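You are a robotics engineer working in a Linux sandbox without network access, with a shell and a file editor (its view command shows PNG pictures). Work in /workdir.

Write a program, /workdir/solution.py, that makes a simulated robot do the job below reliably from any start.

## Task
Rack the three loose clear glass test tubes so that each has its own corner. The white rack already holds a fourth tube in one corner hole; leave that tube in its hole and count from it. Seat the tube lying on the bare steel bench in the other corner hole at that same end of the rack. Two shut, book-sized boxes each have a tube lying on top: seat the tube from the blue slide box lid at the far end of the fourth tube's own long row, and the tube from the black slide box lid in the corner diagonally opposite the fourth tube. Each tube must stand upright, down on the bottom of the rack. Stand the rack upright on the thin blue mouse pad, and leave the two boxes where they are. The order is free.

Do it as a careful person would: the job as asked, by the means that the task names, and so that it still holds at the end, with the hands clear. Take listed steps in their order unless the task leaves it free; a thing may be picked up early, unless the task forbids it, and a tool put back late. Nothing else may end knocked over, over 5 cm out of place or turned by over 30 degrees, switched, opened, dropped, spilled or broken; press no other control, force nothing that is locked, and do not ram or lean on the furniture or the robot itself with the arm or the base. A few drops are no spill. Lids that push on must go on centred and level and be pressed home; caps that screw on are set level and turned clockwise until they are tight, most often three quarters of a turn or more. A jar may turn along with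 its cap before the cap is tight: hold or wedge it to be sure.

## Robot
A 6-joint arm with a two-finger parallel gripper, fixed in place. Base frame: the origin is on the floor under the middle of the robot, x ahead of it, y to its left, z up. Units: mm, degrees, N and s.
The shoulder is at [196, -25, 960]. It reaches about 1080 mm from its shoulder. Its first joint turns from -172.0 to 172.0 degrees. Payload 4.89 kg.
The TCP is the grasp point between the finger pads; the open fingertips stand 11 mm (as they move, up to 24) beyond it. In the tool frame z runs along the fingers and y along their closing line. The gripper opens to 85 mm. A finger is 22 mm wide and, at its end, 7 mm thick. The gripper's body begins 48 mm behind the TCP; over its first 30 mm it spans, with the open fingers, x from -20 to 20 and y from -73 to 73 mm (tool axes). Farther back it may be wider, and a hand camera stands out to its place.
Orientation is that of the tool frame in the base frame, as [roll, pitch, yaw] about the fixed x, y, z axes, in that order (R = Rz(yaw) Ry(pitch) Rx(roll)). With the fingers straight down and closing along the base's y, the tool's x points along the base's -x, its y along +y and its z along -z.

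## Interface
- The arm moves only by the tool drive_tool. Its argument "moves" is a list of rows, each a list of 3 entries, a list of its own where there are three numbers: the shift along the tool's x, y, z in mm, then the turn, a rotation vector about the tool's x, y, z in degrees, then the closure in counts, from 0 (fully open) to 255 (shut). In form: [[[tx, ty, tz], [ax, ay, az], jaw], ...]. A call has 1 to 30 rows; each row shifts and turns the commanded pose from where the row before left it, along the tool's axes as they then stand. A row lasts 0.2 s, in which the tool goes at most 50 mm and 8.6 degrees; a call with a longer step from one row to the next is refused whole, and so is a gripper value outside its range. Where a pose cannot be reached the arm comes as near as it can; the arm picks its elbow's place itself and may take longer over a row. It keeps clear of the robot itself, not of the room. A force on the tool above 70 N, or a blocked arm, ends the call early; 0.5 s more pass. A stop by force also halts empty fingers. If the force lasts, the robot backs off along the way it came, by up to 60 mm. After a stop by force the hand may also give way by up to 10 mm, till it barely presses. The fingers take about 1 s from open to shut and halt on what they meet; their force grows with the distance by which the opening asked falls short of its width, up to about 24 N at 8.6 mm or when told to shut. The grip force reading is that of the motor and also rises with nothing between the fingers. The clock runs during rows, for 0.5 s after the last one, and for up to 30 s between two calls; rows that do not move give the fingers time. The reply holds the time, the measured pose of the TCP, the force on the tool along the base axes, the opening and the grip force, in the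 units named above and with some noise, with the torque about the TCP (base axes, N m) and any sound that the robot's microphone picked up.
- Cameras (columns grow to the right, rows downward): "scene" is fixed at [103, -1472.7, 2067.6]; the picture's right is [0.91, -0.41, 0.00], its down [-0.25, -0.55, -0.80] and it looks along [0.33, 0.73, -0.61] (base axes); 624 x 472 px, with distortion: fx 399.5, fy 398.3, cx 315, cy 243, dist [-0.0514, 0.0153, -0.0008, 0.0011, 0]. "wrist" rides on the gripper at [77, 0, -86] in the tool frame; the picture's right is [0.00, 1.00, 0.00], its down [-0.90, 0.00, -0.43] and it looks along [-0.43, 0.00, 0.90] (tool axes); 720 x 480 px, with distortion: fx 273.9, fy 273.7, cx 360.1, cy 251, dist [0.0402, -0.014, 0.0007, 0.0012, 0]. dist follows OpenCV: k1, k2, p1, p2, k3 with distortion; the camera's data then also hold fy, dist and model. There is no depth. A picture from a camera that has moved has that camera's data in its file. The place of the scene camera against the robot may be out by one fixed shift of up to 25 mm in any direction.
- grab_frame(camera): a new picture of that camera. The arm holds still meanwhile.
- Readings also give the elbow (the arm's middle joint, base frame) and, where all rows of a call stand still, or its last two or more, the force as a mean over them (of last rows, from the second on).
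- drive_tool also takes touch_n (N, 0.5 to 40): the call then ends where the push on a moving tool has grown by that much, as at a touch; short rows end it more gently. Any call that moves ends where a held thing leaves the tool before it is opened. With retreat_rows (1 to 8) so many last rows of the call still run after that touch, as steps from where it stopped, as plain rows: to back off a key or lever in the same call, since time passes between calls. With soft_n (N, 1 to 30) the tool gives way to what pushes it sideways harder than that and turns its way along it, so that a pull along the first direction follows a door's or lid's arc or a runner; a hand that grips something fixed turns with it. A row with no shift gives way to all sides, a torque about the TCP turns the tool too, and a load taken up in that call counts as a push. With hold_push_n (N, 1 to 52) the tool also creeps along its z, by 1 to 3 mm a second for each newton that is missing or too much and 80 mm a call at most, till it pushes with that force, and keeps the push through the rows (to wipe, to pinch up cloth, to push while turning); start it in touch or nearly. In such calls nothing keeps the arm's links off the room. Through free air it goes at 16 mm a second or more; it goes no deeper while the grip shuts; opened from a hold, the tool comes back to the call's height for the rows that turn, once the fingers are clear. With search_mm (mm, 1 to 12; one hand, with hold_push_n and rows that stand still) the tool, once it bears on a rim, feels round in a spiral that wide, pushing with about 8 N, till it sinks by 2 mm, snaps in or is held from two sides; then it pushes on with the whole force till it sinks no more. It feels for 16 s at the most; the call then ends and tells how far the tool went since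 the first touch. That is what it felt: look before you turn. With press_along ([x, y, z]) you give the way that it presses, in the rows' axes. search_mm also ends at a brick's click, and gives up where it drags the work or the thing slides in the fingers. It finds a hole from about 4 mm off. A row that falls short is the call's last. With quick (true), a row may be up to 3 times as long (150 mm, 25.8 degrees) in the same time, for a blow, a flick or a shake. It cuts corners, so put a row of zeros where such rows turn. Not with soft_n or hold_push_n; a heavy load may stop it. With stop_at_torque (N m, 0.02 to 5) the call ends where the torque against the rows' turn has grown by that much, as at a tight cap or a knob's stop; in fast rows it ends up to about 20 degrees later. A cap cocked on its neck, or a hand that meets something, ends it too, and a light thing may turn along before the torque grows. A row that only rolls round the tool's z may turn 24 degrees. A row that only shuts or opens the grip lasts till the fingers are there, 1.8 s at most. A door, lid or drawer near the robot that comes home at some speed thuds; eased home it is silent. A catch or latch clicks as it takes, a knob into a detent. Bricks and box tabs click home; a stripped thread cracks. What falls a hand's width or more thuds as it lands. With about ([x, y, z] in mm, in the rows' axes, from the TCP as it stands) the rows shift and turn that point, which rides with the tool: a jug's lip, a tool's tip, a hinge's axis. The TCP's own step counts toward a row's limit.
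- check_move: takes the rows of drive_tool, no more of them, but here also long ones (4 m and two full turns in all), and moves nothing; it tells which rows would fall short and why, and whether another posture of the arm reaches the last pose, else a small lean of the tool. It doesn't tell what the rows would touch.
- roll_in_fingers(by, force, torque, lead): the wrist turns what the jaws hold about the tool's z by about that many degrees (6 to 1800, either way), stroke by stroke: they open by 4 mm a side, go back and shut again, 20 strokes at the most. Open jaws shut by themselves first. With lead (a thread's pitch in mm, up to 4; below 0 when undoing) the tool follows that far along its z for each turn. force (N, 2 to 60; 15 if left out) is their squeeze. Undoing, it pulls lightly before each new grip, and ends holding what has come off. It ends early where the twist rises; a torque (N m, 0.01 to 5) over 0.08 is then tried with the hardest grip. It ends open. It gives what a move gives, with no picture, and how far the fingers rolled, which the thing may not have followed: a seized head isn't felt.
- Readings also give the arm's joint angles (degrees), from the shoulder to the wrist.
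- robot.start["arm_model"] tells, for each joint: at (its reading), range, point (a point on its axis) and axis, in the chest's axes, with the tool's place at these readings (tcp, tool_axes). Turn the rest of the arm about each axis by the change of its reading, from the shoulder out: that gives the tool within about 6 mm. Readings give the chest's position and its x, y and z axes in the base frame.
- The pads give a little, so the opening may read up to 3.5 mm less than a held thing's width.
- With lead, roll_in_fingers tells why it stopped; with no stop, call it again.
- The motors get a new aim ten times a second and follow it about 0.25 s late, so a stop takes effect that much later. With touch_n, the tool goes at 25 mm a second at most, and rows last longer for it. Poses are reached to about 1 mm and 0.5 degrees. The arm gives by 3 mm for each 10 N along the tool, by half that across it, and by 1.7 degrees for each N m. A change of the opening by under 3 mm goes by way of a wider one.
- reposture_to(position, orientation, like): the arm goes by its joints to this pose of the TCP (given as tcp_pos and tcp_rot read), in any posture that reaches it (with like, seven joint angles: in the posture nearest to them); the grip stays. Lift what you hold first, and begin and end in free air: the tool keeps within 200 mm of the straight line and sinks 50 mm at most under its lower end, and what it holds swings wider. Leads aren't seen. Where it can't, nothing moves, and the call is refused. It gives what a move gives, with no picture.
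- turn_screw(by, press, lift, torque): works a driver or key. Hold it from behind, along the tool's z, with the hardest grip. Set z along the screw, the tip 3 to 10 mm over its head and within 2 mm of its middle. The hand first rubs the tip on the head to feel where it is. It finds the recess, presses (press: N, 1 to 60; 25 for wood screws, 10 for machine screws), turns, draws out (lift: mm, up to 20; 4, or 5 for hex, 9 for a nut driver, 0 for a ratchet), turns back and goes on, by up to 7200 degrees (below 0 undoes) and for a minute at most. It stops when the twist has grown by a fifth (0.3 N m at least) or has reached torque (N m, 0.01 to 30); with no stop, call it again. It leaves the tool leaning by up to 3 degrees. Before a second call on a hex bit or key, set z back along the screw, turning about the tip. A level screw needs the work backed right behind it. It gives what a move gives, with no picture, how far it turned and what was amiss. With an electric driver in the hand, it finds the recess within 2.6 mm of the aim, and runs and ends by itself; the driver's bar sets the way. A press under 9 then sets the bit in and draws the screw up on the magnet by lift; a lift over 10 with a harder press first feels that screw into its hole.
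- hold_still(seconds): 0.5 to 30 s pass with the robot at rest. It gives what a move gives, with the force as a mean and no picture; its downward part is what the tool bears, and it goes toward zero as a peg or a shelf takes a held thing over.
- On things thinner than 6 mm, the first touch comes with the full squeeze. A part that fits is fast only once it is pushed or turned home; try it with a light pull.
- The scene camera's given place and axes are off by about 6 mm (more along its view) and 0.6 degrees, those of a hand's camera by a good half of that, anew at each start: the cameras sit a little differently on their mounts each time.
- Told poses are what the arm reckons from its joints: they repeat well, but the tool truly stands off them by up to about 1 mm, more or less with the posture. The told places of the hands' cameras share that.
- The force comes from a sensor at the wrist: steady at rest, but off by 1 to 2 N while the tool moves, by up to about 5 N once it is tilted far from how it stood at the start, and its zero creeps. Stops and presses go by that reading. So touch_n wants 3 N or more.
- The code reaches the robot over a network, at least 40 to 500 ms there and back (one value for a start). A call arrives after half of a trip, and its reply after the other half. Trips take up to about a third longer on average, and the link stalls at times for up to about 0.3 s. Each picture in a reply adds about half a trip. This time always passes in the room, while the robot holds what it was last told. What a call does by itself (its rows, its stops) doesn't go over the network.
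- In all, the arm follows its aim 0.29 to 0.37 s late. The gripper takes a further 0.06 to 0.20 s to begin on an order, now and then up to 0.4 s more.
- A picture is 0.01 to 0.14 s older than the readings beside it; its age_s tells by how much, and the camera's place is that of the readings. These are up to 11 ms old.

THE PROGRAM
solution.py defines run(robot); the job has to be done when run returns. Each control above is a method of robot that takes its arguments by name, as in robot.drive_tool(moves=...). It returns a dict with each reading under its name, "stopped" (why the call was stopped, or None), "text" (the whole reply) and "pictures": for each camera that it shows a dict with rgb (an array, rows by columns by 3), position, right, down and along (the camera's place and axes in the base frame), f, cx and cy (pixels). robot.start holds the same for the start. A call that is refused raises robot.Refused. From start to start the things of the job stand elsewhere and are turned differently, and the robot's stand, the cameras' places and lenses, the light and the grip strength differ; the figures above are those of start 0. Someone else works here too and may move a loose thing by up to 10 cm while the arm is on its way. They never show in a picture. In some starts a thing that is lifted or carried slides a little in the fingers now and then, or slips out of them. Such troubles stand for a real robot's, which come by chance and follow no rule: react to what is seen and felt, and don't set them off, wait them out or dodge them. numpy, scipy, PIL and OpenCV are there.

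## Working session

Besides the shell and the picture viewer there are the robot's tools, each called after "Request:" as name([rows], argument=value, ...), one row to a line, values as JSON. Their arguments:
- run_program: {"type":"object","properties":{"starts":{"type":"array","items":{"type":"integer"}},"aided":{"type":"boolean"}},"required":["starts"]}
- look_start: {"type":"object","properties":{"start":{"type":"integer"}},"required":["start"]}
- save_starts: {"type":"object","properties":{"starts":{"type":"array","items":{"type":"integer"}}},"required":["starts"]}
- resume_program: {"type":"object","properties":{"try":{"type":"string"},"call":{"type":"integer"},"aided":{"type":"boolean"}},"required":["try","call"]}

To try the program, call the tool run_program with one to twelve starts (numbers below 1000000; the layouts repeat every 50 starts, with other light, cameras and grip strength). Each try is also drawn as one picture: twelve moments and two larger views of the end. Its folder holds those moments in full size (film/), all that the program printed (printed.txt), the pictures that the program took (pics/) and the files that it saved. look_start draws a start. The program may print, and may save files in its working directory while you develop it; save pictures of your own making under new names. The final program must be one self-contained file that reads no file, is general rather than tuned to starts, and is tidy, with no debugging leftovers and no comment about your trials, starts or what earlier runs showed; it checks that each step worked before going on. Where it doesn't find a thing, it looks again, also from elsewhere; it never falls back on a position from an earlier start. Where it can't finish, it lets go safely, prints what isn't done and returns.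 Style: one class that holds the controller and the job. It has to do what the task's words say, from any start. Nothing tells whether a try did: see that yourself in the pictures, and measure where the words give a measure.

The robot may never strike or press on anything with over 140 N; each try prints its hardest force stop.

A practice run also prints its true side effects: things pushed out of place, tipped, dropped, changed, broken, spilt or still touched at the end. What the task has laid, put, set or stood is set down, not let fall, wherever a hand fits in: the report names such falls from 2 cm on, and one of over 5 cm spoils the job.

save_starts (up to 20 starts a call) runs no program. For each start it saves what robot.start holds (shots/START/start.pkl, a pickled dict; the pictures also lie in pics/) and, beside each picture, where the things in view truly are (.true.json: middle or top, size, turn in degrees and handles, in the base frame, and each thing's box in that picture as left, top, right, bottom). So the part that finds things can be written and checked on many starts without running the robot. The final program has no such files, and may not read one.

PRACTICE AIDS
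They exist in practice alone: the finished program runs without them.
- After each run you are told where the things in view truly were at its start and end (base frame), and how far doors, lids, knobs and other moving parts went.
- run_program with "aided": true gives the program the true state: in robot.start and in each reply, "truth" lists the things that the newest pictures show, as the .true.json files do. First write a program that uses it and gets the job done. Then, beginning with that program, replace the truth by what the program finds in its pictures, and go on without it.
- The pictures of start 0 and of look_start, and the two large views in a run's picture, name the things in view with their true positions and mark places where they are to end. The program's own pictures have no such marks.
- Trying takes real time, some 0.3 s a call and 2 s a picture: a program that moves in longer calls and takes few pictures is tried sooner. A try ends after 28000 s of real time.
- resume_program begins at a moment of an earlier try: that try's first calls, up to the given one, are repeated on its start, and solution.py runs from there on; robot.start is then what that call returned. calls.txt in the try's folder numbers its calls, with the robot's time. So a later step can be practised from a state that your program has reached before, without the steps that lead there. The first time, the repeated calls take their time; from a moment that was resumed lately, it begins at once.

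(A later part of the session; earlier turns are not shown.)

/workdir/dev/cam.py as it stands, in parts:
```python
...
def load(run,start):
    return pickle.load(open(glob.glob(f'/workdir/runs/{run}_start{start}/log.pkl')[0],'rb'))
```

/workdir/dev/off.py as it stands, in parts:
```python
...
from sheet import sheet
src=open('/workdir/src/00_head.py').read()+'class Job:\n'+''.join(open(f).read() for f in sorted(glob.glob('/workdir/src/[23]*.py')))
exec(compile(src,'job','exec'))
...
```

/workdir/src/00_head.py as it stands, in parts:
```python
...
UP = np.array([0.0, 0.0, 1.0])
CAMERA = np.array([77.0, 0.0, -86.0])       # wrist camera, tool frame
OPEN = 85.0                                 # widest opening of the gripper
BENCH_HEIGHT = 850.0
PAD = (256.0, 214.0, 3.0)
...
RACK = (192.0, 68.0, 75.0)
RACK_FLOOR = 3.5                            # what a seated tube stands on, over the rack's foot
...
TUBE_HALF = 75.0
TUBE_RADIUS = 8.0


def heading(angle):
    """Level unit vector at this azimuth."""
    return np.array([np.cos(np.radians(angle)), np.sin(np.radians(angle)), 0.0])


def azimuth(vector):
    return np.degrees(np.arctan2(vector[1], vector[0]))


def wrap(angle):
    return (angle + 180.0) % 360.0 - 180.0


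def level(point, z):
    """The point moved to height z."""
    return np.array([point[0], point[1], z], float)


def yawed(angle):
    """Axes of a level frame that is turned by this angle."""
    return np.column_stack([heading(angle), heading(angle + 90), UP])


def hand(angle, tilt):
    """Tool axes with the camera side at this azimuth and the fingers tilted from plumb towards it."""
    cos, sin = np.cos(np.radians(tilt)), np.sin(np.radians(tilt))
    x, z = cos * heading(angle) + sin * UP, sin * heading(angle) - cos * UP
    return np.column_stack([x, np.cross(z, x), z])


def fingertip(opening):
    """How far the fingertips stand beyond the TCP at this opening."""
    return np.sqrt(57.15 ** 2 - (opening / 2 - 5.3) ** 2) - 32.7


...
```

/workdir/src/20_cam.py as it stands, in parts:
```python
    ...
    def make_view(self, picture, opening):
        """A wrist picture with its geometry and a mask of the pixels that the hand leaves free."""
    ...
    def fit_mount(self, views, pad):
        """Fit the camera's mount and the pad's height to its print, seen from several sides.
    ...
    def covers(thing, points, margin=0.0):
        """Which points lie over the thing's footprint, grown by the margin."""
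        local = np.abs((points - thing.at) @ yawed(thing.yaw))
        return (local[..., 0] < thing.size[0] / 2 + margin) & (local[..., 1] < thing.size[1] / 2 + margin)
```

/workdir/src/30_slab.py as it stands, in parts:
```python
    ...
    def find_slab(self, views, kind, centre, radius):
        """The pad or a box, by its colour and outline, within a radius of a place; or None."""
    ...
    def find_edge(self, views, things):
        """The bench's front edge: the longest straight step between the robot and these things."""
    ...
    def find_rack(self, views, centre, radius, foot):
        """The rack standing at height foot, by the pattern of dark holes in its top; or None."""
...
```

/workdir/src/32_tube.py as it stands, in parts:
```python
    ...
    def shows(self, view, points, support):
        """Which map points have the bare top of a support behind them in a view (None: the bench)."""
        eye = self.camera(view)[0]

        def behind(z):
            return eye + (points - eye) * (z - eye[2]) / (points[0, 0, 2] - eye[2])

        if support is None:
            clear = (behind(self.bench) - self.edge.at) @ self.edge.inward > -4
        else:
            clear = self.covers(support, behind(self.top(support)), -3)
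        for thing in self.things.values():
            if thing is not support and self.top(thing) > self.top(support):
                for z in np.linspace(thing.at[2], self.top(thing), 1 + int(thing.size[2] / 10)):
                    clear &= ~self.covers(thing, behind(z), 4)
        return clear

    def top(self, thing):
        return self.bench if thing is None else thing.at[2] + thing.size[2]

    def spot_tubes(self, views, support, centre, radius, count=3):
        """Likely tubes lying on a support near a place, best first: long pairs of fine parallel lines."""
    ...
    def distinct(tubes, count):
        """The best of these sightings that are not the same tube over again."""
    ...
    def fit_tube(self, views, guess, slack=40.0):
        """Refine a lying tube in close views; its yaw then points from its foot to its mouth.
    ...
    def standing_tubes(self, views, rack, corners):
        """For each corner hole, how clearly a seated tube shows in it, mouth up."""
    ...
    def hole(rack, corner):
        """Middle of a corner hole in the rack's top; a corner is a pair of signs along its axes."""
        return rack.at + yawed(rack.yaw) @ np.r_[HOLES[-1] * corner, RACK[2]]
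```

```bash
cd /workdir/src; python3 - <<'E'
s=open('32_tube.py').read()
s=s.replace("""            clear = (behind(self.bench) - self.edge.at) @ self.edge.inward > -4
""","""            over_bench = (eye - self.edge.at) @ self.edge.inward > 0
            clear = (behind(self.bench) - self.edge.at) @ self.edge.inward > (-20 if over_bench else -4)
""")
open('32_tube.py','w').write(s)
s=open('00_head.py').read()
s=s.replace("""TUBE_RADIUS = 8.0
""","""TUBE_RADIUS = 8.0
CORNERS = [(-1, -1), (-1, 1), (1, -1), (1, 1)]

TUBE_OPENING = 34.0                         # the fingers' opening round a tube
FREE_STRIP = 260.0                          # behind this depth the bench holds other glassware,
TALL_STRIP = 420.0                          # and behind this one tall equipment
""")
open('00_head.py','w').write(s)
E
cat > 10_arm.py <<'E'
class TubeRacker:
    """The controller and the job."""

    def __init__(self, robot):
        self.robot = robot
        self.state = robot.start
        self.jaw = 0
        self.mount = np.zeros(6)        # shift and turn of the wrist camera on its mount
        self.bench = BENCH_HEIGHT
        self.edge = None                # the bench's front edge
        self.things = {}                # "pad", "blue", "black" and "rack", as last seen
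        self.tubes = {}                 # the loose tubes "bench", "blue" and "black", as last seen
        self.fourth = None              # the corner that the fourth tube stands in
        self.filled = []                # all corners with a tube in them
        self.vacated = None             # where the rack stood before it was moved
        self.held = None                # what the fingers hold, in the tool frame

        model = robot.start["arm_model"]
        chest_axes = np.array(robot.start["chest axes"]).T
        self.moving = [i for i, (low, high) in enumerate(model["range"]) if high > low]
        self.limits = np.array(model["range"])[self.moving]
        self.pivots = np.array(model["point"])[self.moving] @ chest_axes.T + robot.start["chest position"]
        self.axles = np.array(model["axis"])[self.moving] @ chest_axes.T
        self.axles /= np.linalg.norm(self.axles, axis=1, keepdims=True)
        self.start_joints, self.start_pose = self.joints(), self.pose()
        self.base = level(self.pivots[0], 0.0)

    # ------------------------------------------------------------------ the arm

    def pose(self):
        """Place and axes of the tool."""
        return (np.array(self.state["tcp_pos"], float),
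                Rotation.from_euler("xyz", self.state["tcp_rot"], degrees=True).as_matrix())

    def joints(self):
        return np.array(self.state["joint angles"], float)[self.moving]

    def opening(self):
        return self.state["gripper_width"]

    def forward(self, joints):
        """The tool's place and axes, and each joint's pivot and axle, at these joint angles."""
        turn, shift, pivots, axles = np.eye(3), np.zeros(3), [], []
        for pivot, axle, angle in zip(self.pivots, self.axles, np.radians(joints - self.start_joints)):
            pivots.append(turn @ pivot + shift)
            axles.append(turn @ axle)
            own = cv2.Rodrigues(axle * angle)[0]
            shift, turn = shift + turn @ (pivot - own @ pivot), turn @ own
        return turn @ self.start_pose[0] + shift, turn @ self.start_pose[1], np.array(pivots), np.array(axles)

    def inverse(self, place, axes, spare_roll=0.0):
        """Elbow-up joint angles for a pose, or None; the last joint may overrun by spare_roll."""
        joints = np.array([self.bearing(place) - 12, 20, 80, 100, 90, 0.0])
        for _ in range(50):
            at, now, pivots, axles = self.forward(joints)
            error = np.r_[(place - at) / 300, np.cross(now[:, 2], axes[:, 2])]
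            if np.abs(error).max() < 2e-4:
                break
            swing = axles - np.outer(axles @ now[:, 2], now[:, 2])
            rate = np.hstack([np.cross(axles, at - pivots) / 300, swing])[:5].T
            step = np.linalg.solve(rate.T @ rate + 1e-3 * np.eye(5), rate.T @ error)
            joints[:5] += np.degrees(step * min(1.0, 0.4 / np.abs(step).max()))
        else:
            return None
        joints[5] = np.degrees(np.arctan2(np.cross(now[:, 0], axes[:, 0]) @ axles[5], now[:, 0] @ axes[:, 0]))
        room = np.minimum(joints - self.limits[:, 0], self.limits[:, 1] - joints)
        if now[:, 2] @ axes[:, 2] < 0 or not 15 < joints[4] < 165 or (room < [3, 3, 14, 3, 3, 1 - spare_roll]).any():
            return None
        return joints

    def bearing(self, place):
        """Azimuth of a place as seen from the arm's first joint."""
        return azimuth(place - self.base)

    def drive(self, poses, pace=(40.0, 7.5), **options):
        """Take the tool through poses, at most pace (mm, degrees) a row. False if it was stopped."""
        place, axes = self.pose()
        rows = []
        for next_place, next_axes in poses:
            turn = Rotation.from_matrix(axes.T @ next_axes).as_rotvec()
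            count = int(max(np.linalg.norm(next_place - place) / pace[0],
                            np.degrees(np.linalg.norm(turn)) / pace[1]) - 1e-6) + 1
            for _ in range(count):
                rows.append([(axes.T @ (next_place - place) / count).tolist(),
                             np.degrees(turn / count).tolist(), self.jaw])
                axes = axes @ Rotation.from_rotvec(turn / count).as_matrix()
            place = next_place
        rows += [[[0, 0, 0], [0, 0, 0], self.jaw]] * 2
        for first in range(0, len(rows), 30):
            self.state = self.robot.drive_tool(moves=rows[first:first + 30], **options)
            if self.state["stopped"]:
                return False
        return True

    def settle(self, place, axes):
        """Take out what is left of the way to a pose."""
        for _ in range(2):
            at, now = self.pose()
            if np.linalg.norm(place - at) > 0.3 or Rotation.from_matrix(now.T @ axes).magnitude() > 0.003:
                self.drive([(place, axes)], (10.0, 3.0))

    def shift(self, by, step=20.0, **options):
        """Move straight, step mm a row. False if the move was stopped."""
        place, axes = self.pose()
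        return self.drive([(place + by, axes)], (step, 7.5), **options)

    def feel(self, by, step=1.0, force=4.0):
        """Move straight until something is touched. True if it was."""
        return not self.shift(by, step, touch_n=force)

    def grip(self, opening):
        """Set the fingers to an opening (0 squeezes) and return the one they come to."""
        self.jaw = int(np.clip(round((OPEN - opening) * 255 / OPEN), 0, 255))
        self.state = self.robot.drive_tool(moves=[[[0, 0, 0], [0, 0, 0], self.jaw]])
        return self.opening()

    def holding(self):
        return self.held is not None and abs(self.opening() - self.held.width) < 5

    # ------------------------------------------------------------------ keeping clear

    def obstacles(self, crowd=True):
        """Blocks that the arm keeps clear of, by name; with crowd also the bench's crowded back."""
        blocks = {name: thing for name, thing in self.things.items() if name != "pad"}
        for name, tube in self.tubes.items():
            blocks[name + " tube"] = Record(at=tube.at - TUBE_RADIUS * UP, yaw=tube.yaw, size=(152, 17, 17))
        if "rack" in self.things:
            for corner in self.filled or CORNERS:
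                blocks[corner] = Record(at=self.hole(self.things["rack"], corner),
                                        yaw=self.things["rack"].yaw, size=(34, 34, 80))
        if self.edge is not None:
            front, inward, yaw = self.edge.at, self.edge.inward, self.edge.yaw
            blocks["bench"] = Record(at=front + 500 * inward - 40 * UP, yaw=yaw, size=(4000, 1000, 40))
            blocks["tall"] = Record(at=front + (TALL_STRIP + 500) * inward, yaw=yaw, size=(4000, 1000, 480))
            if crowd:
                blocks["crowd"] = Record(at=front + (FREE_STRIP + 500) * inward, yaw=yaw, size=(4000, 1000, 135))
        return blocks

    def body(self, joints, opening):
        """Spheres (x, y, z, radius) that stand for the forearm, the wrist, the hand and its load."""
        half, tip = opening / 2, fingertip(opening)
        parts = [(0, 0, -92, 38), (0, 0, -130, 42), (0, 0, -180, 44), (0, 0, -242, 52),
                 (45, 0, -105, 22), (77, -12, -92, 22), (77, 12, -92, 22)]
        for side in (-1, 1):
            for x in (-1, 1):
                parts += [(7 * x, side * (half + 3.5), tip - 4, 4), (7 * x, side * (half + 4), tip - 14, 4.5),
                          (5 * x, side * (half + 7), tip - 28, 8), (6 * x, side * (half + 12), tip - 48, 13),
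                          (4 * x, side * (46 + opening / 8), -62, 16)]
        parts = np.array(parts + (self.held.spheres if self.held else []), float)
        place, axes, pivots, _ = self.forward(joints)
        links = [pivots[4]] + [pivots[3] + share * (pivots[2] - pivots[3]) for share in (0, 0.2, 0.4)]
        return np.r_[np.c_[parts[:, :3] @ axes.T + place, parts[:, 3]], np.c_[links, [55.0] * 4]]

    @staticmethod
    def gap(spheres, blocks):
        """Least distance between any of the spheres and any of the blocks."""
        least = np.inf
        for block in blocks:
            half = np.array(block.size) / 2
            out = np.abs((spheres[:, :3] - block.at - half[2] * UP) @ yawed(block.yaw)) - half
            distance = np.linalg.norm(np.maximum(out, 0), axis=1) + np.minimum(out.max(1), 0)
            least = min(least, (distance - spheres[:, 3]).min())
        return least

    def room_at(self, place, axes, opening=None, ignore=()):
        """Clearance of the arm at a pose; minus infinity where it cannot reach."""
        joints = self.inverse(place, axes)
        if joints is None:
            return -np.inf
        blocks = [block for name, block in self.obstacles(False).items() if name not in ignore]
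        return self.gap(self.body(joints, self.opening() if opening is None else opening), blocks)

    def route(self, place, axes):
        """Joint angles along the clearest of a few ways to a pose, or None."""
        first, last = self.joints(), self.inverse(place, axes)
        if last is None:
            return None

        def above(joints, height, radius):
            at, now = self.forward(joints)[:2]
            out = min(np.linalg.norm((at - self.base)[:2]), radius)
            raised = self.inverse(self.base + out * heading(self.bearing(at))
                                  + max(at[2], self.bench + height) * UP, now, spare_roll=10)
            if raised is not None:
                raised[5] = np.clip(joints[5] + wrap(raised[5] - joints[5]), *(self.limits[5] + [2, -2]))
            return raised

        ways = [[]]
        for height, radius in ((215, 900), (215, 760), (215, 680), (270, 680), (330, 640)):
            up, over = above(first, height, radius), above(last, height, radius)
            ways += [way for way in ([up], [over], [up, over]) if all(via is not None for via in way)]
        blocks = list(self.obstacles().values())
        best = (-np.inf, None)
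        for way in ways:
            path = [first]
            for goal in way + [last]:
                travel = np.linalg.norm(self.forward(goal)[0] - self.forward(path[-1])[0])
                count = int(max(np.abs(goal - path[-1]).max() / 6, travel / 30)) + 1
                path += list(np.linspace(path[-1], goal, count + 1)[1:])
            spheres = np.array([self.body(joints, self.opening()) for joints in path])
            spare = np.inf
            for block in blocks:
                wanted = min(15, self.gap(spheres[0], [block]) - 2, self.gap(spheres[-1], [block]) - 2)
                spare = min(spare, self.gap(spheres.reshape(-1, 4), [block]) - wanted)
            if spare > best[0]:
                best = (spare, path[1:])
            if spare >= 0:
                break
        return best[1] if best[0] > -8 else None

    def travel(self, place, axes):
        """Go to a pose through free air. False if there is no way or the arm was stopped."""
        path = self.route(place, axes)
        if path is None:
            return False
        return self.drive([self.forward(joints)[:2] for joints in path[:-1]] + [(place, axes)], (45.0, 8.4))

E
cat > 40_look.py <<'E'
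    # ------------------------------------------------------------------ looking

    def snap(self):
        """A view from where the hand stands."""
        self.state = self.robot.hold_still(seconds=0.5)
        picture = self.robot.grab_frame(camera="wrist")["pictures"]["wrist"]
        return self.make_view(picture, self.opening())

    def views_from(self, poses):
        """Views from those of the poses that the arm can safely get to."""
        return [self.snap() for pose in poses if self.room_at(*pose) > 10 and self.travel(*pose)]

    def look_down(self, target, height, turn=0.0):
        """A view from straight above a point, with the hand turned about that far from how it is."""
        now = azimuth(self.pose()[1][:, 0]) + turn
        roll = self.joints()[5]
        for rise, pull in ((0, 0), (0, 30), (30, 0), (30, 60), (70, 90), (120, 130)):
            eye = target + (height + rise) * UP - pull * heading(self.bearing(target))
            choices = []
            for angle in now + np.arange(-180, 180, 30.0):
                axes = hand(angle, 15)
                joints = self.inverse(eye - axes @ CAMERA, axes)
                if joints is not None and self.room_at(eye - axes @ CAMERA, axes) > 20:
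                    cost = abs(angle - now) + 0.3 * abs(joints[5] - roll) + 4 * max(45 - joints[2], 0)
                    choices.append((cost, eye - axes @ CAMERA, axes))
            for _, place, axes in sorted(choices, key=lambda choice: choice[0])[:3]:
                if self.travel(place, axes):
                    return [self.snap()]
        return []

    def overview_pose(self, bearing, radius=680.0):
        return self.base + radius * heading(bearing) + (self.bench + 340) * UP, hand(bearing + 180, 0)

    def survey(self):
        """Find the pad, the boxes, the bench's edge and the rack from above; returns the views."""
        start = self.bearing(self.things["pad"].at if self.things else self.pose()[0])
        bearings, views, found = [], [], {}
        for offset in (0, 22, -22, 44, -44, 66, -66, 88, -88, 11, -11, 33, -33):
            seen = [self.bearing(thing.at) for thing in found.values()]
            if abs(start + offset) > 150 or seen and min(abs(start + offset - b) for b in seen) > 45:
                continue
            bearings.append(start + offset)
            views += self.views_from([self.overview_pose(bearings[-1])])
            slabs = {kind: self.find_slab(views, kind, self.base, 1020) for kind in ("pad", "blue", "black") if views}
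            found = {kind: slab for kind, slab in slabs.items() if slab}
            if len(found) == 3 and all(min(abs(self.bearing(thing.at) - b) for b in bearings) < 13
                                       for thing in found.values()):
                break
        self.things.update(found)
        missing = [kind for kind in ("pad", "blue", "black") if kind not in self.things]
        if missing:
            raise RuntimeError("not found: " + ", ".join(missing))
        if self.edge is None:
            self.edge = self.find_edge(views, list(found.values()))
        return views

    def calibrate(self, views):
        """Work out how the wrist camera sits on its mount, from views of the pad."""
        for _ in range(2):
            pad = self.things["pad"]
            out = self.bearing(pad.at)
            aim = self.edge.at + self.edge.inward * min((pad.at - self.edge.at) @ self.edge.inward - 30, 250)
            aim = aim + heading(self.edge.yaw) * ((pad.at - aim) @ heading(self.edge.yaw))
            poses = []
            for turn, tilt, distance, aside in ((180, 0, 240, 0), (180, -30, 290, 0), (-90, 10, 230, -50),
                                                (-30, 35, 280, 0), (90, 10, 310, 50)):
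                axes = hand(out + turn, tilt)
                eye = aim + aside * heading(out + 90) - distance * (axes @ [-0.26, 0, 0.97])
                poses.append((eye - axes @ CAMERA, axes))
            close = self.views_from(poses)
            for _ in range(2):
                fit = self.fit_mount(close + views, pad) if close else None
                if fit is None or fit[2] > 0.7:
                    break
                self.mount, self.bench = fit[0], fit[1] - PAD[2]
            else:
                for thing in [self.edge, *self.things.values()]:
                    thing.at = level(thing.at, self.bench)
                return close
            views = self.survey()
        raise RuntimeError("the wrist camera could not be calibrated")

    def note_rack(self, views, centre, radius):
        """Look for the rack in views and keep the sighting, with its corners named as before."""
        before, pad = self.things.get("rack"), self.things["pad"]
        rack = self.find_rack(views, centre, radius, before.at[2] if before else self.bench)
        if rack is None:
            return None
        foot = self.top(pad) if self.covers(pad, rack.at) else self.bench
        if abs(foot - rack.at[2]) > 1:
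            rack = self.find_rack(views, rack.at, 12, foot) or rack
        if before:
            rack.yaw = before.yaw + (rack.yaw - before.yaw + 90) % 180 - 90
        self.things["rack"] = rack
        return rack

    def inspect_rack(self):
        """Find the rack and look at it closely; returns how clearly each corner holds a tube."""
        for attempt in range(4):
            if "rack" not in self.things or attempt > 1:
                middle = (self.things["blue"].at + self.things["black"].at) / 2
                if self.note_rack(self.survey(), middle, 520) is None:
                    continue
            rough = self.things["rack"]
            views = self.look_down(rough.at, 320 + 30 * attempt)
            rack = self.note_rack(views, rough.at, 130) if views else None
            if rack is None or np.linalg.norm(rack.at - rough.at) > 40:
                continue
            clear = self.standing_tubes(views, rack, CORNERS)
            if np.any((clear > 0.3) & (clear < 0.5)) or clear.max() < 0.5:
                views += self.look_down(rack.at + 25 * heading(self.edge.yaw - 90), 290, 60)
                clear = self.standing_tubes(views, rack, CORNERS)
            if self.filled and (sum(clear[CORNERS.index((-x, -y))] for x, y in self.filled)
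                                > sum(clear[CORNERS.index(corner)] for corner in self.filled) + 0.2):
                rack.yaw, clear = rack.yaw + 180, clear[::-1]
            return dict(zip(CORNERS, clear))
        raise RuntimeError("the rack was not found standing")

    def low_views(self):
        """Slanting views along the bench's front, in which bare steel mirrors no lamps."""
        ends = [(self.things[kind].at - self.edge.at) @ heading(self.edge.yaw) for kind in ("black", "blue")]
        places = [self.edge.at + along * heading(self.edge.yaw) - 45 * self.edge.inward + 175 * UP
                  for along in np.linspace(*ends, 6)[1:-1]]
        return self.views_from([(place, hand(self.edge.yaw - 90, -25)) for place in places])

    def spot_on_bench(self, views):
        """Likely tubes on the bare bench, from one box to past the other."""
        ends = sorted((self.things[kind].at - self.edge.at) @ heading(self.edge.yaw) for kind in ("black", "blue"))
        sightings = []
        for along in np.linspace(ends[0] + 60, ends[1] - 60, 4):
            centre = self.edge.at + along * heading(self.edge.yaw) + 115 * self.edge.inward
            sightings += self.spot_tubes(views, None, centre, 175)
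        return self.distinct(sightings, 5)

    def examine(self, guess):
        """Look at a likely tube from above both its ends; the tube if it is one, else None."""
        views = []
        for height, turn in ((175, 0), (165, 90)):
            ends = [guess.at + side * 68 * heading(guess.yaw) for side in (-1, 1)]
            for end in sorted(ends, key=lambda end: np.linalg.norm(end - self.pose()[0])):
                views += self.look_down(end, height, turn)
                turn = 0
            if not views:
                return None
            guess = self.fit_tube(views, guess, 65)
            if guess.score < 0.25:
                return None
            if guess.score > 0.35 and guess.ends > 0.3 and guess.sure > 0.09:
                return guess
        return guess if guess.ends > 0.27 and guess.sure > 0.04 else None

    def find_tube(self, name):
        """A close sighting of a loose tube, sought ever farther from where it was last; or None."""
        last, refuted = self.tubes[name], []
        others = [tube for other, tube in self.tubes.items() if other != name]

        def nearby():
            views = self.look_down(last.at, 270)
            for kind in ("pad", "blue", "black"):
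                if np.linalg.norm(self.things[kind].at - last.at) < 160:
                    self.things[kind] = self.find_slab(views, kind, self.things[kind].at, 120) or self.things[kind]
            return [tube for support in (None, self.things["pad"], self.things["blue"], self.things["black"])
                    for tube in self.spot_tubes(views, support, last.at, 150)]

        def anywhere():
            views = self.survey()
            self.note_rack(views, self.things["rack"].at, 150)
            views += self.low_views()
            return self.spot_on_bench(views) + [
                tube for kind in ("pad", "blue", "black")
                for tube in self.spot_tubes(views, self.things[kind], self.things[kind].at, 120)]

        for search in (lambda: [last], nearby, anywhere):
            likely = [tube for tube in search() if tube.score > 0.18 and all(
                len(self.distinct([tube, other], 2)) == 2 for other in others + refuted)]
            for guess in self.distinct(likely, 3):
                self.tubes[name] = guess
                tube = self.examine(guess)
                if tube:
                    self.tubes[name] = tube
                    return tube
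                if guess is not last:
                    refuted.append(guess)
        self.tubes[name] = last
        return None

E
cat > 50_job.py <<'E'
    # ------------------------------------------------------------------ the rack

    def within_roll(self, place_for, angle, tilt):
        """The pose for a hand azimuth, turned by up to 7 degrees if the last joint needs it; or None."""
        for slip in (0, 2.5, -2.5, 5, -5, 7, -7):
            axes = hand(angle + slip, tilt)
            if self.inverse(place_for(axes), axes) is not None:
                return place_for(axes), axes
            if self.inverse(place_for(axes), axes, spare_roll=10) is None:
                break
        return None

    def rack_is_placed(self):
        """Whether the rack is wholly on the pad, broadside on, with the fourth tube in its far row."""
        rack = self.things["rack"]
        feet = [rack.at + yawed(rack.yaw)[:, :2] @ (np.array(corner) * RACK[:2] / 2) for corner in CORNERS]
        facing = self.fourth[1] * heading(rack.yaw + 90) @ self.edge.inward
        return self.covers(self.things["pad"], np.array(feet), 2).all() and facing > 0.85

    def move_rack(self):
        """Carry the rack to the pad, low over the bench, and set it down."""
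        rack, pad = self.things["rack"], self.things["pad"]
        if self.vacated is None:
            self.vacated = rack.at
        camera_side = 0 if self.fourth[0] < 0 else 180
        height = RACK[2] - 32 + fingertip(RACK[1])
        grasp = self.within_roll(lambda _: rack.at + height * UP, rack.yaw + camera_side, 0)
        self.grip(OPEN)
        if grasp is None or not self.travel(grasp[0] + 60 * UP, grasp[1]):
            return
        seen = self.note_rack([self.snap()], rack.at, 130)
        if seen is None or np.linalg.norm(seen.at - rack.at) > 4:
            return
        self.settle(grasp[0] + 60 * UP, grasp[1])
        if self.feel(-60 * UP, 4.0, 5.0) or abs(self.grip(0) - RACK[1] + 1) > 5:
            self.let_go(OPEN, 70 * UP)
            return
        spheres = [(x, y, height - 12, 12) for x in (-86, -43, 0, 43, 86) for y in (-24, 24)]
        self.held = Record(width=self.opening(), spheres=spheres)
        yaw = self.edge.yaw + (0 if self.fourth[1] > 0 else 180)
        goal = level(pad.at - 22 * self.edge.inward, self.top(pad) + height)
        if self.carry_level(goal, hand(yaw + camera_side, 0)):
            rack.at, rack.yaw = goal - height * UP, yaw
        else:
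            place, axes = self.pose()
            rack.at, rack.yaw = level(place, self.bench), azimuth(axes[:, 0]) - camera_side
        self.things["rack"] = rack
        if self.holding():
            lower = self.pose()[0][2] - rack.at[2] - height
            if not self.feel(-(lower - 8) * UP, 2.5):
                self.feel(-14 * UP)
        self.let_go(OPEN, 70 * UP)

    def carry_level(self, goal, axes):
        """Carry the rack straight to just over a pose, no higher than the things on the way need."""
        place, start = self.pose()
        last = self.inverse(goal, axes)
        if last is None:
            return False
        first = self.joints()
        turn = last[0] - first[0] - last[5] + first[5]
        turn += wrap(azimuth(axes[:, 0]) - azimuth(start[:, 0]) - turn)
        blocks = [block for name, block in self.obstacles(False).items()
                  if name != "rack" and name not in CORNERS]
        for lift in (45, 65, 90):
            path = [(level(place + share * (goal - place), place[2] + lift),
                     hand(azimuth(start[:, 0]) + np.clip(1.4 * share - 0.2, 0, 1) * turn, 0))
                    for share in np.linspace(0, 1, 22)]
            solved = [self.inverse(*pose, spare_roll=2) for pose in path]
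            if all(joints is not None and self.gap(self.body(joints, RACK[1]), blocks) > 5 for joints in solved):
                return self.shift(lift * UP, 8.0) and self.drive(path, (20.0, 7.0)) and self.holding()
        return False

    def let_go(self, opening, retreat):
        self.grip(opening)
        self.held = None
        self.shift(retreat, 12.0)

    # ------------------------------------------------------------------ the tubes

    def grasp_pose(self, tube, angle, tilt, along):
        """Pose in which the pads take a lying tube, along mm from its middle towards its mouth."""
        cos, sin = np.cos(np.radians(tilt)), abs(np.sin(np.radians(tilt)))
        depth = fingertip(2 * TUBE_RADIUS) + (11 * sin + 1.5 - TUBE_RADIUS) / cos
        point = tube.at + along * heading(tube.yaw)
        return self.within_roll(lambda axes: point - depth * axes[:, 2], angle, tilt)

    def can_reach_down(self, tube, pose, name):
        """Whether the open hand can come down to a pose at a lying tube and go up again."""
        under = [kind for kind, thing in self.things.items() if self.top(thing) < tube.at[2]]
        return pose is not None and all(
            self.room_at(pose[0] + rise * UP, pose[1], TUBE_OPENING, ["bench", name + " tube", *under]) > 4
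            for rise in (0, 20, 45))

    def racking_grasp(self, name, tube):
        """A grasp near the mouth from which the tube can be stood up, or None."""
        for along in (48, 38, 28):
            for tilt in (15, 25, 35, 10):
                pose = self.grasp_pose(tube, tube.yaw + 180, tilt, along)
                if self.can_reach_down(tube, pose, name):
                    return pose
        return None

    def pick(self, name, tube, pose):
        """Take a lying tube and lift it; True if it is in the fingers then."""
        hover = pose[0] + 45 * UP
        self.grip(TUBE_OPENING)
        if not self.travel(hover, pose[1]):
            return False
        seen = self.fit_tube([self.snap()], tube, 12)
        if seen.score < 0.25 or seen.ends < 0.2 or np.linalg.norm(seen.at - tube.at) > 6:
            return False
        self.settle(hover, pose[1])
        touched = self.feel(-37 * UP, 4.0) or self.feel(-(self.pose()[0][2] - pose[0][2]) * UP)
        if touched and self.pose()[0][2] > pose[0][2] + 3:
            self.shift(hover - self.pose()[0])
            return False
        self.settle(pose[0] + 2 * touched * UP, pose[1])
        if abs(self.grip(0) - 2 * TUBE_RADIUS + 1) > 4:
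            self.let_go(TUBE_OPENING, 45 * UP)
            return False
        place, axes = self.pose()
        axis = axes.T @ heading(tube.yaw) * [1, 0, 1]
        self.hold_tube(axes.T @ (tube.at - place) * [1, 0, 1], axis / np.linalg.norm(axis))
        del self.tubes[name]
        return self.shift(45 * UP, 10.0) and self.holding()

    def hold_tube(self, middle, axis):
        """Note a tube's middle and its axis (foot to mouth) in the tool frame."""
        spheres = [(*(middle + along * axis), TUBE_RADIUS) for along in np.linspace(-67, 67, 9)]
        self.held = Record(width=self.opening(), middle=middle, axis=axis, spheres=spheres)

    def lay_down(self, name):
        """Lay the held tube on free bench, turned so that a racking grasp reaches it."""
        blocks = [block for kind, block in self.obstacles().items() if kind != "bench"] + [self.things["pad"]]
        side = heading(self.edge.yaw)
        home = self.edge.at + side * ((self.vacated - self.edge.at) @ side) + 135 * self.edge.inward
        pitch = np.degrees(np.arctan2(self.held.axis[2], self.held.axis[0]))
        tilt, reverse = (pitch + 90) % 180 - 90, 180 * (abs(pitch) > 90)
        for aside in (0, 40, -40, 80, -80, 130, -130, 200, -200, 300, -300):
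            for turn in (35, -35, 60, -60, 90, -90):
                tube = Record(at=level(home + aside * side, self.bench + TUBE_RADIUS), support=None, score=1.0,
                              yaw=self.edge.yaw - 90 + turn)
                spheres = np.array([(*(tube.at + along * heading(tube.yaw)), 8) for along in range(-67, 68, 19)])
                axes = hand(tube.yaw + reverse, tilt)
                place = tube.at - axes @ self.held.middle
                if (self.gap(spheres, blocks) > 25 and self.can_reach_down(tube, (place, axes), name)
                        and self.racking_grasp(name, tube) and self.route(place + 40 * UP, axes)):
                    if not (self.travel(place + 40 * UP, axes) and self.holding()):
                        return False
                    if not self.feel(-32 * UP, 2.5):
                        self.feel(-11 * UP, 0.7)
                    self.shift(0.8 * UP)
                    self.let_go(TUBE_OPENING, 50 * UP)
                    self.tubes[name] = tube
                    return True
        return False

    def bring_nearer(self, name, tube):
        """Take a tube in any way that reaches it and lay it down where it is handier."""
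        choices = [(abs(tilt) + 0.35 * abs(along), angle, tilt, along) for angle in (tube.yaw, tube.yaw + 180)
                   for tilt in (0, 10, -10, 20, -20, 30) for along in (0, 25, -25, 48, -48)]
        for _, angle, tilt, along in sorted(choices):
            pose = self.grasp_pose(tube, angle, tilt, along)
            if self.can_reach_down(tube, pose, name):
                return self.pick(name, tube, pose) and self.lay_down(name)
        return False

    def seat(self, corner):
        """Stand the held tube in a corner hole, down on the rack's floor, and let go of it."""
        for _ in range(3):
            rack = self.things["rack"]
            front = rack.yaw - 90 * self.fourth[1]
            axes = hand(front, -25)
            eye = rack.at + (RACK[2] + 235) * UP + 105 * heading(front)
            if not (self.travel(eye - axes @ CAMERA, axes) and self.holding()):
                return False
            seen = self.note_rack([self.snap()], rack.at, 130)
            if seen is None:
                return False
            if np.linalg.norm(seen.at - rack.at) > 20:
                continue
            front = seen.yaw - 90 * self.fourth[1]
            axes = hand(front, -np.degrees(np.arctan2(self.held.axis[0], self.held.axis[2])) % 180 - 180)
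            foot = axes @ (self.held.middle - TUBE_HALF * self.held.axis)
            entry = self.hole(seen, corner) - foot
            if not (self.travel(entry + 20 * UP, axes) and self.holding()):
                return False
            self.settle(entry + 20 * UP, axes)
            self.snap()
            floor = entry[2] - RACK[2] + RACK_FLOOR
            if not (self.feel(-14 * UP, 3.0) or self.feel(-16 * UP, 1.0) or self.feel(-53 * UP, 2.0)):
                self.feel(-20 * UP, 0.7)
            if self.pose()[0][2] < floor + 6:
                self.shift(0.7 * UP)
                self.let_go(TUBE_OPENING - 6, 55 * heading(front) + 20 * UP)
                return True
            self.shift((entry[2] + 25 - self.pose()[0][2]) * UP, 8.0)
        return False

    def rack_tube(self, name, corner):
        """Get one loose tube into its corner; True once it is seen standing there."""
        for _ in range(7):
            self.grip(OPEN)
            tube = self.find_tube(name)
            if tube is None:
                return False
            pose = self.racking_grasp(name, tube)
            if pose is None:
                self.bring_nearer(name, tube)
            elif self.pick(name, tube, pose) and self.seat(corner):
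                self.filled.append(corner)
                self.grip(OPEN)
                if self.inspect_rack()[corner] > 0.33:
                    return True
                self.filled.remove(corner)
            if self.holding() and not self.lay_down(name) and self.holding():
                raise RuntimeError(f"no place to put the {name} tube down")
            self.held = None
            if name not in self.tubes:
                self.tubes[name] = Record(at=level(self.pose()[0], self.bench + TUBE_RADIUS), yaw=0.0,
                                          support=None, score=0.0)
        return False

    # ------------------------------------------------------------------ the job

    def take_stock(self):
        """Find everything that the job needs."""
        place, axes = self.pose()
        self.drive([(level(place, max(place[2], self.bench + 340)), axes)])
        views = self.survey()
        self.note_rack(views, (self.things["blue"].at + self.things["black"].at) / 2, 520)
        close = self.calibrate(views)
        views += self.low_views()
        on_bench = self.spot_on_bench(views)
        for kind in ("blue", "black"):
            box = self.things[kind]
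            self.tubes[kind] = self.spot_tubes(views, box, box.at, 100)[0]
        self.tubes["bench"] = on_bench[0]
        clear = self.inspect_rack()
        self.fourth = max(clear, key=clear.get)
        self.filled = [self.fourth]

    def place_rack(self):
        for _ in range(5):
            if self.rack_is_placed():
                return True
            self.move_rack()
            self.inspect_rack()
        return self.rack_is_placed()

    def run(self):
        self.take_stock()
        self.place_rack()
        end, row = self.fourth
        for name, corner in (("bench", (end, -row)), ("blue", (-end, row)), ("black", (-end, -row))):
            print(name, self.rack_tube(name, corner))
        self.travel(*self.overview_pose(self.bearing(self.things["pad"].at), 600))


def run(robot):
    TubeRacker(robot).run()
E
cat > ../dev/debug.py <<'E'


import pickle as _pk, traceback as _tb
_LOG=[];_LINES=[];_DEPTH=[0]
np.set_printoptions(precision=1,suppress=True,linewidth=200)
def _f(x):
    if isinstance(x,Record):
        if hasattr(x,'rgb'): return f'view{x.n}'
        return '{'+' '.join(f'{k}={_f(v)}' for k,v in vars(x).items() if k not in('size','support','spheres'))+'}'
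    if isinstance(x,(float,np.floating)): return f'{x:.2f}'
    if isinstance(x,np.ndarray):
        if x.shape==(3,3): return f'R(az{azimuth(np.cross(x[:,1],-UP)):.0f} t{np.degrees(np.arctan2(x[2,0],-x[2,2])):.0f})'
        return np.array2string(x,precision=2 if np.abs(x).max()<20 else 1)
    if isinstance(x,(list,tuple)): return '('+','.join(_f(i) for i in x)+')'
    if isinstance(x,dict): return '{'+','.join(f'{k}:{_f(v)}' for k,v in x.items())+'}'
    return str(x)
def _say(s): _LINES.append('  '*_DEPTH[0]+s)
def _wrap(n,deep):
    f=getattr(TubeRacker,n)
    def g(self,*a,**k):
        if deep: _say(f'> {n}{_f(a)} t={self.state["time_s"]}');_DEPTH[0]+=1
        try: r=f(self,*a,**k)
        finally: _DEPTH[0]-=deep
        if deep: _say(f'< {n} {_f(r)}')
        elif n in('feel','grip'): _say(f'{n}{_f(a)} {_f(r)} p={self.state["tcp_pos"]} F={self.state["force"]} w={self.opening()}')
        elif n=='travel':
            if not r: _say(f'TRAVEL FAILED {_f(a)}')
        elif n=='drive':
            if not r: _say(f'STOP {self.state["stopped"]} call{_CALLS[0]} w={self.opening()} '+' | '.join(l for l in self.state['text'].split('\n') if 'sound' in l or 'heard' in l))
        else: _say(f'{n}{_f(a)} -> {_f(r)}')
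        return r
    setattr(TubeRacker,n,g)
for _n in 'survey calibrate inspect_rack examine find_tube move_rack pick lay_down bring_nearer seat rack_tube place_rack take_stock'.split():
    if hasattr(TubeRacker,_n): _wrap(_n,1)
for _n in 'feel grip travel drive note_rack fit_tube fit_mount spot_on_bench carry_level measure_held standing_tubes'.split():
    if hasattr(TubeRacker,_n): _wrap(_n,0)
_CALLS=[0]
class _Spy:
    def __init__(s,r): s.r=r;s.start=r.start;s.last=None;s.Refused=r.Refused
    def __getattr__(s,n):
        def g(**k):
            _CALLS[0]+=1;o=getattr(s.r,n)(**k)
            if n=='grab_frame': s.last=o
            for key in o:
                if 'sound' in key or 'heard' in key: _say(f'SOUND {o[key]} call{_CALLS[0]}')
            return o
        return g
_snap=TubeRacker.snap
def _snap2(self):
    v=_snap(self);v.n=len(_LOG);o=self.robot.last
    pic=dict(o['pictures']['wrist']);pic['rgb']=cv2.imencode('.png',pic['rgb'])[1]
    _LOG.append(dict(pic=pic,w=self.opening(),pose=self.pose(),truth=o.get('truth'),held=self.held,call=_CALLS[0],mount=self.mount,bench=self.bench,
        things=_pk.loads(_pk.dumps(self.things)),tubes=_pk.loads(_pk.dumps(self.tubes)),edge=self.edge,filled=list(self.filled)))
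    if self.held is not None and o.get('truth') and hasattr(self.held,'axis'):
        p,R=self.pose();c=p+R@self.held.middle
        t=min((t for t in o['truth'] if t['name']=='test tube'),key=lambda t:np.linalg.norm(t['centre']-c))
        _say(f'view{v.n} call{_CALLS[0]} held err(tool) {_f(R.T@(t["centre"]-c))} tilt {t["tilt"]} yaw {t["yaw"]} want {np.degrees(np.arcsin((R@self.held.axis)[2])):.1f}')
    return v
TubeRacker.snap=_snap2
def run(robot):
    try: TubeRacker(_Spy(robot)).run()
    except Exception: print(_tb.format_exc()[-900:])
    finally:
        open('trace.txt','w').write('\n'.join(_LINES)+'\n');_pk.dump(_LOG,open('log.pkl','wb'))
E
cat > ../dev/build.sh <<'E'
#!/bin/bash
cd /workdir; cat src/[0-9]*.py > solution.py
[ "$1" = debug ] && cat dev/debug.py >> solution.py
python3 -m py_compile solution.py && wc -l solution.py
E
chmod +x ../dev/build.sh; ../dev/build.sh debug
```

```text
1251 solution.py
```

Request:
run_program(starts=[2], aided=true)

```text
start 2: the program ran to its end; ended at 424 s after 176 calls; force stops 0; side effects: none; picture: runs/008_start2/film.png
truly, at the start (base frame, mm): test tube middle [591.0, -284.0, 858.0], turned 31.0 degrees; rack top [360.0, -608.0, 854.0], turned 45.0 degrees; tube stand middle [1372.0, 169.0, 1210.0], turned -127.0 degrees; test tube middle [852.0, -199.0, 892.0], turned 170.0 degrees; rack top [489.0, -524.0, 854.0], turned 45.0 degrees; test tube middle [177.0, -734.0, 893.0], turned -90.0 degrees; rack top [466.0, -501.0, 854.0], turned 45.0 degrees; test tube rack middle [424.0, -566.0, 887.0], turned 45.0 degrees; mouse pad middle [664.0, -441.0, 851.0], turned -130.0 degrees; test tube middle [384.0, -636.0, 929.0], turned -67.0 degrees; sample cup middle [552.0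, -665.0, 868.0], turned -138.0 degrees
truly, at the end (base frame, mm): test tube middle [582.0, -465.0, 931.0], turned 96.0 degrees; rack top [585.0, -471.0, 857.0], turned 45.0 degrees; tube stand middle [1372.0, 169.0, 1210.0], turned -127.0 degrees; test tube middle [712.0, -385.0, 932.0], turned 133.0 degrees; rack top [715.0, -388.0, 857.0], turned 45.0 degrees; test tube middle [686.0, -362.0, 931.0], turned 154.0 degrees; rack top [692.0, -365.0, 857.0], turned 45.0 degrees; test tube rack middle [650.0, -429.0, 890.0], turned 45.0 degrees; mouse pad middle [664.0, -441.0, 851.0], turned -130.0 degrees; test tube middle [608.0, -500.0, 932.0], turned -68.0 degrees; monitor dimmer button middle [794.0, -619.0, 1025.0], slid to -0.0 (shut 0.0, open 1.0); monitor power button middle [789.0, -611.0, 965.0], slid to -0.0 (shut 0.0, open 1.0); slide box lid middle [799.0, -205.0, 881.0], turned -135.0 degrees; slide box middle [799.0, -205.0, 864.0], turned -135.0 degrees; sample cup middle [552.0, -665.0, 868.0], turned -138.0 degrees
truly, parts that move: monitor screen turns from -5 (shut) to 21 (open) degrees: 9 at the start, 9 to 9 on the way, 9 at the end; monitor power button slides from 0 (shut) to 1 (open) mm: -0 at the start, -0 to -0 on the way, -0 at the end; monitor menu button slides from 0 (shut) to 1 (open) mm: -0 at the start, -0 to -0 on the way, -0 at the end; monitor auto adjust button slides from 0 (shut) to 1 (open) mm: -0 at the start, -0 to -0 on the way, -0 at the end; monitor dimmer button slides from 0 (shut) to 1 (open) mm: -0 at the start, -0 to -0 on the way, -0 at the end; monitor brighter button slides from 0 (shut) to 1 (open) mm: -0 at the start, -0 to -0 on the way, -0 at the end; lift clamp knob turns from 0 (shut) to 90 (open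) degrees: 0 at the start, 0 to 0 on the way, 0 at the end; sample lift slides from 0 (shut) to 35 (open) mm: -0 at the start, -0 to -0 on the way, -0 at the end
bench True
blue True
black True
```

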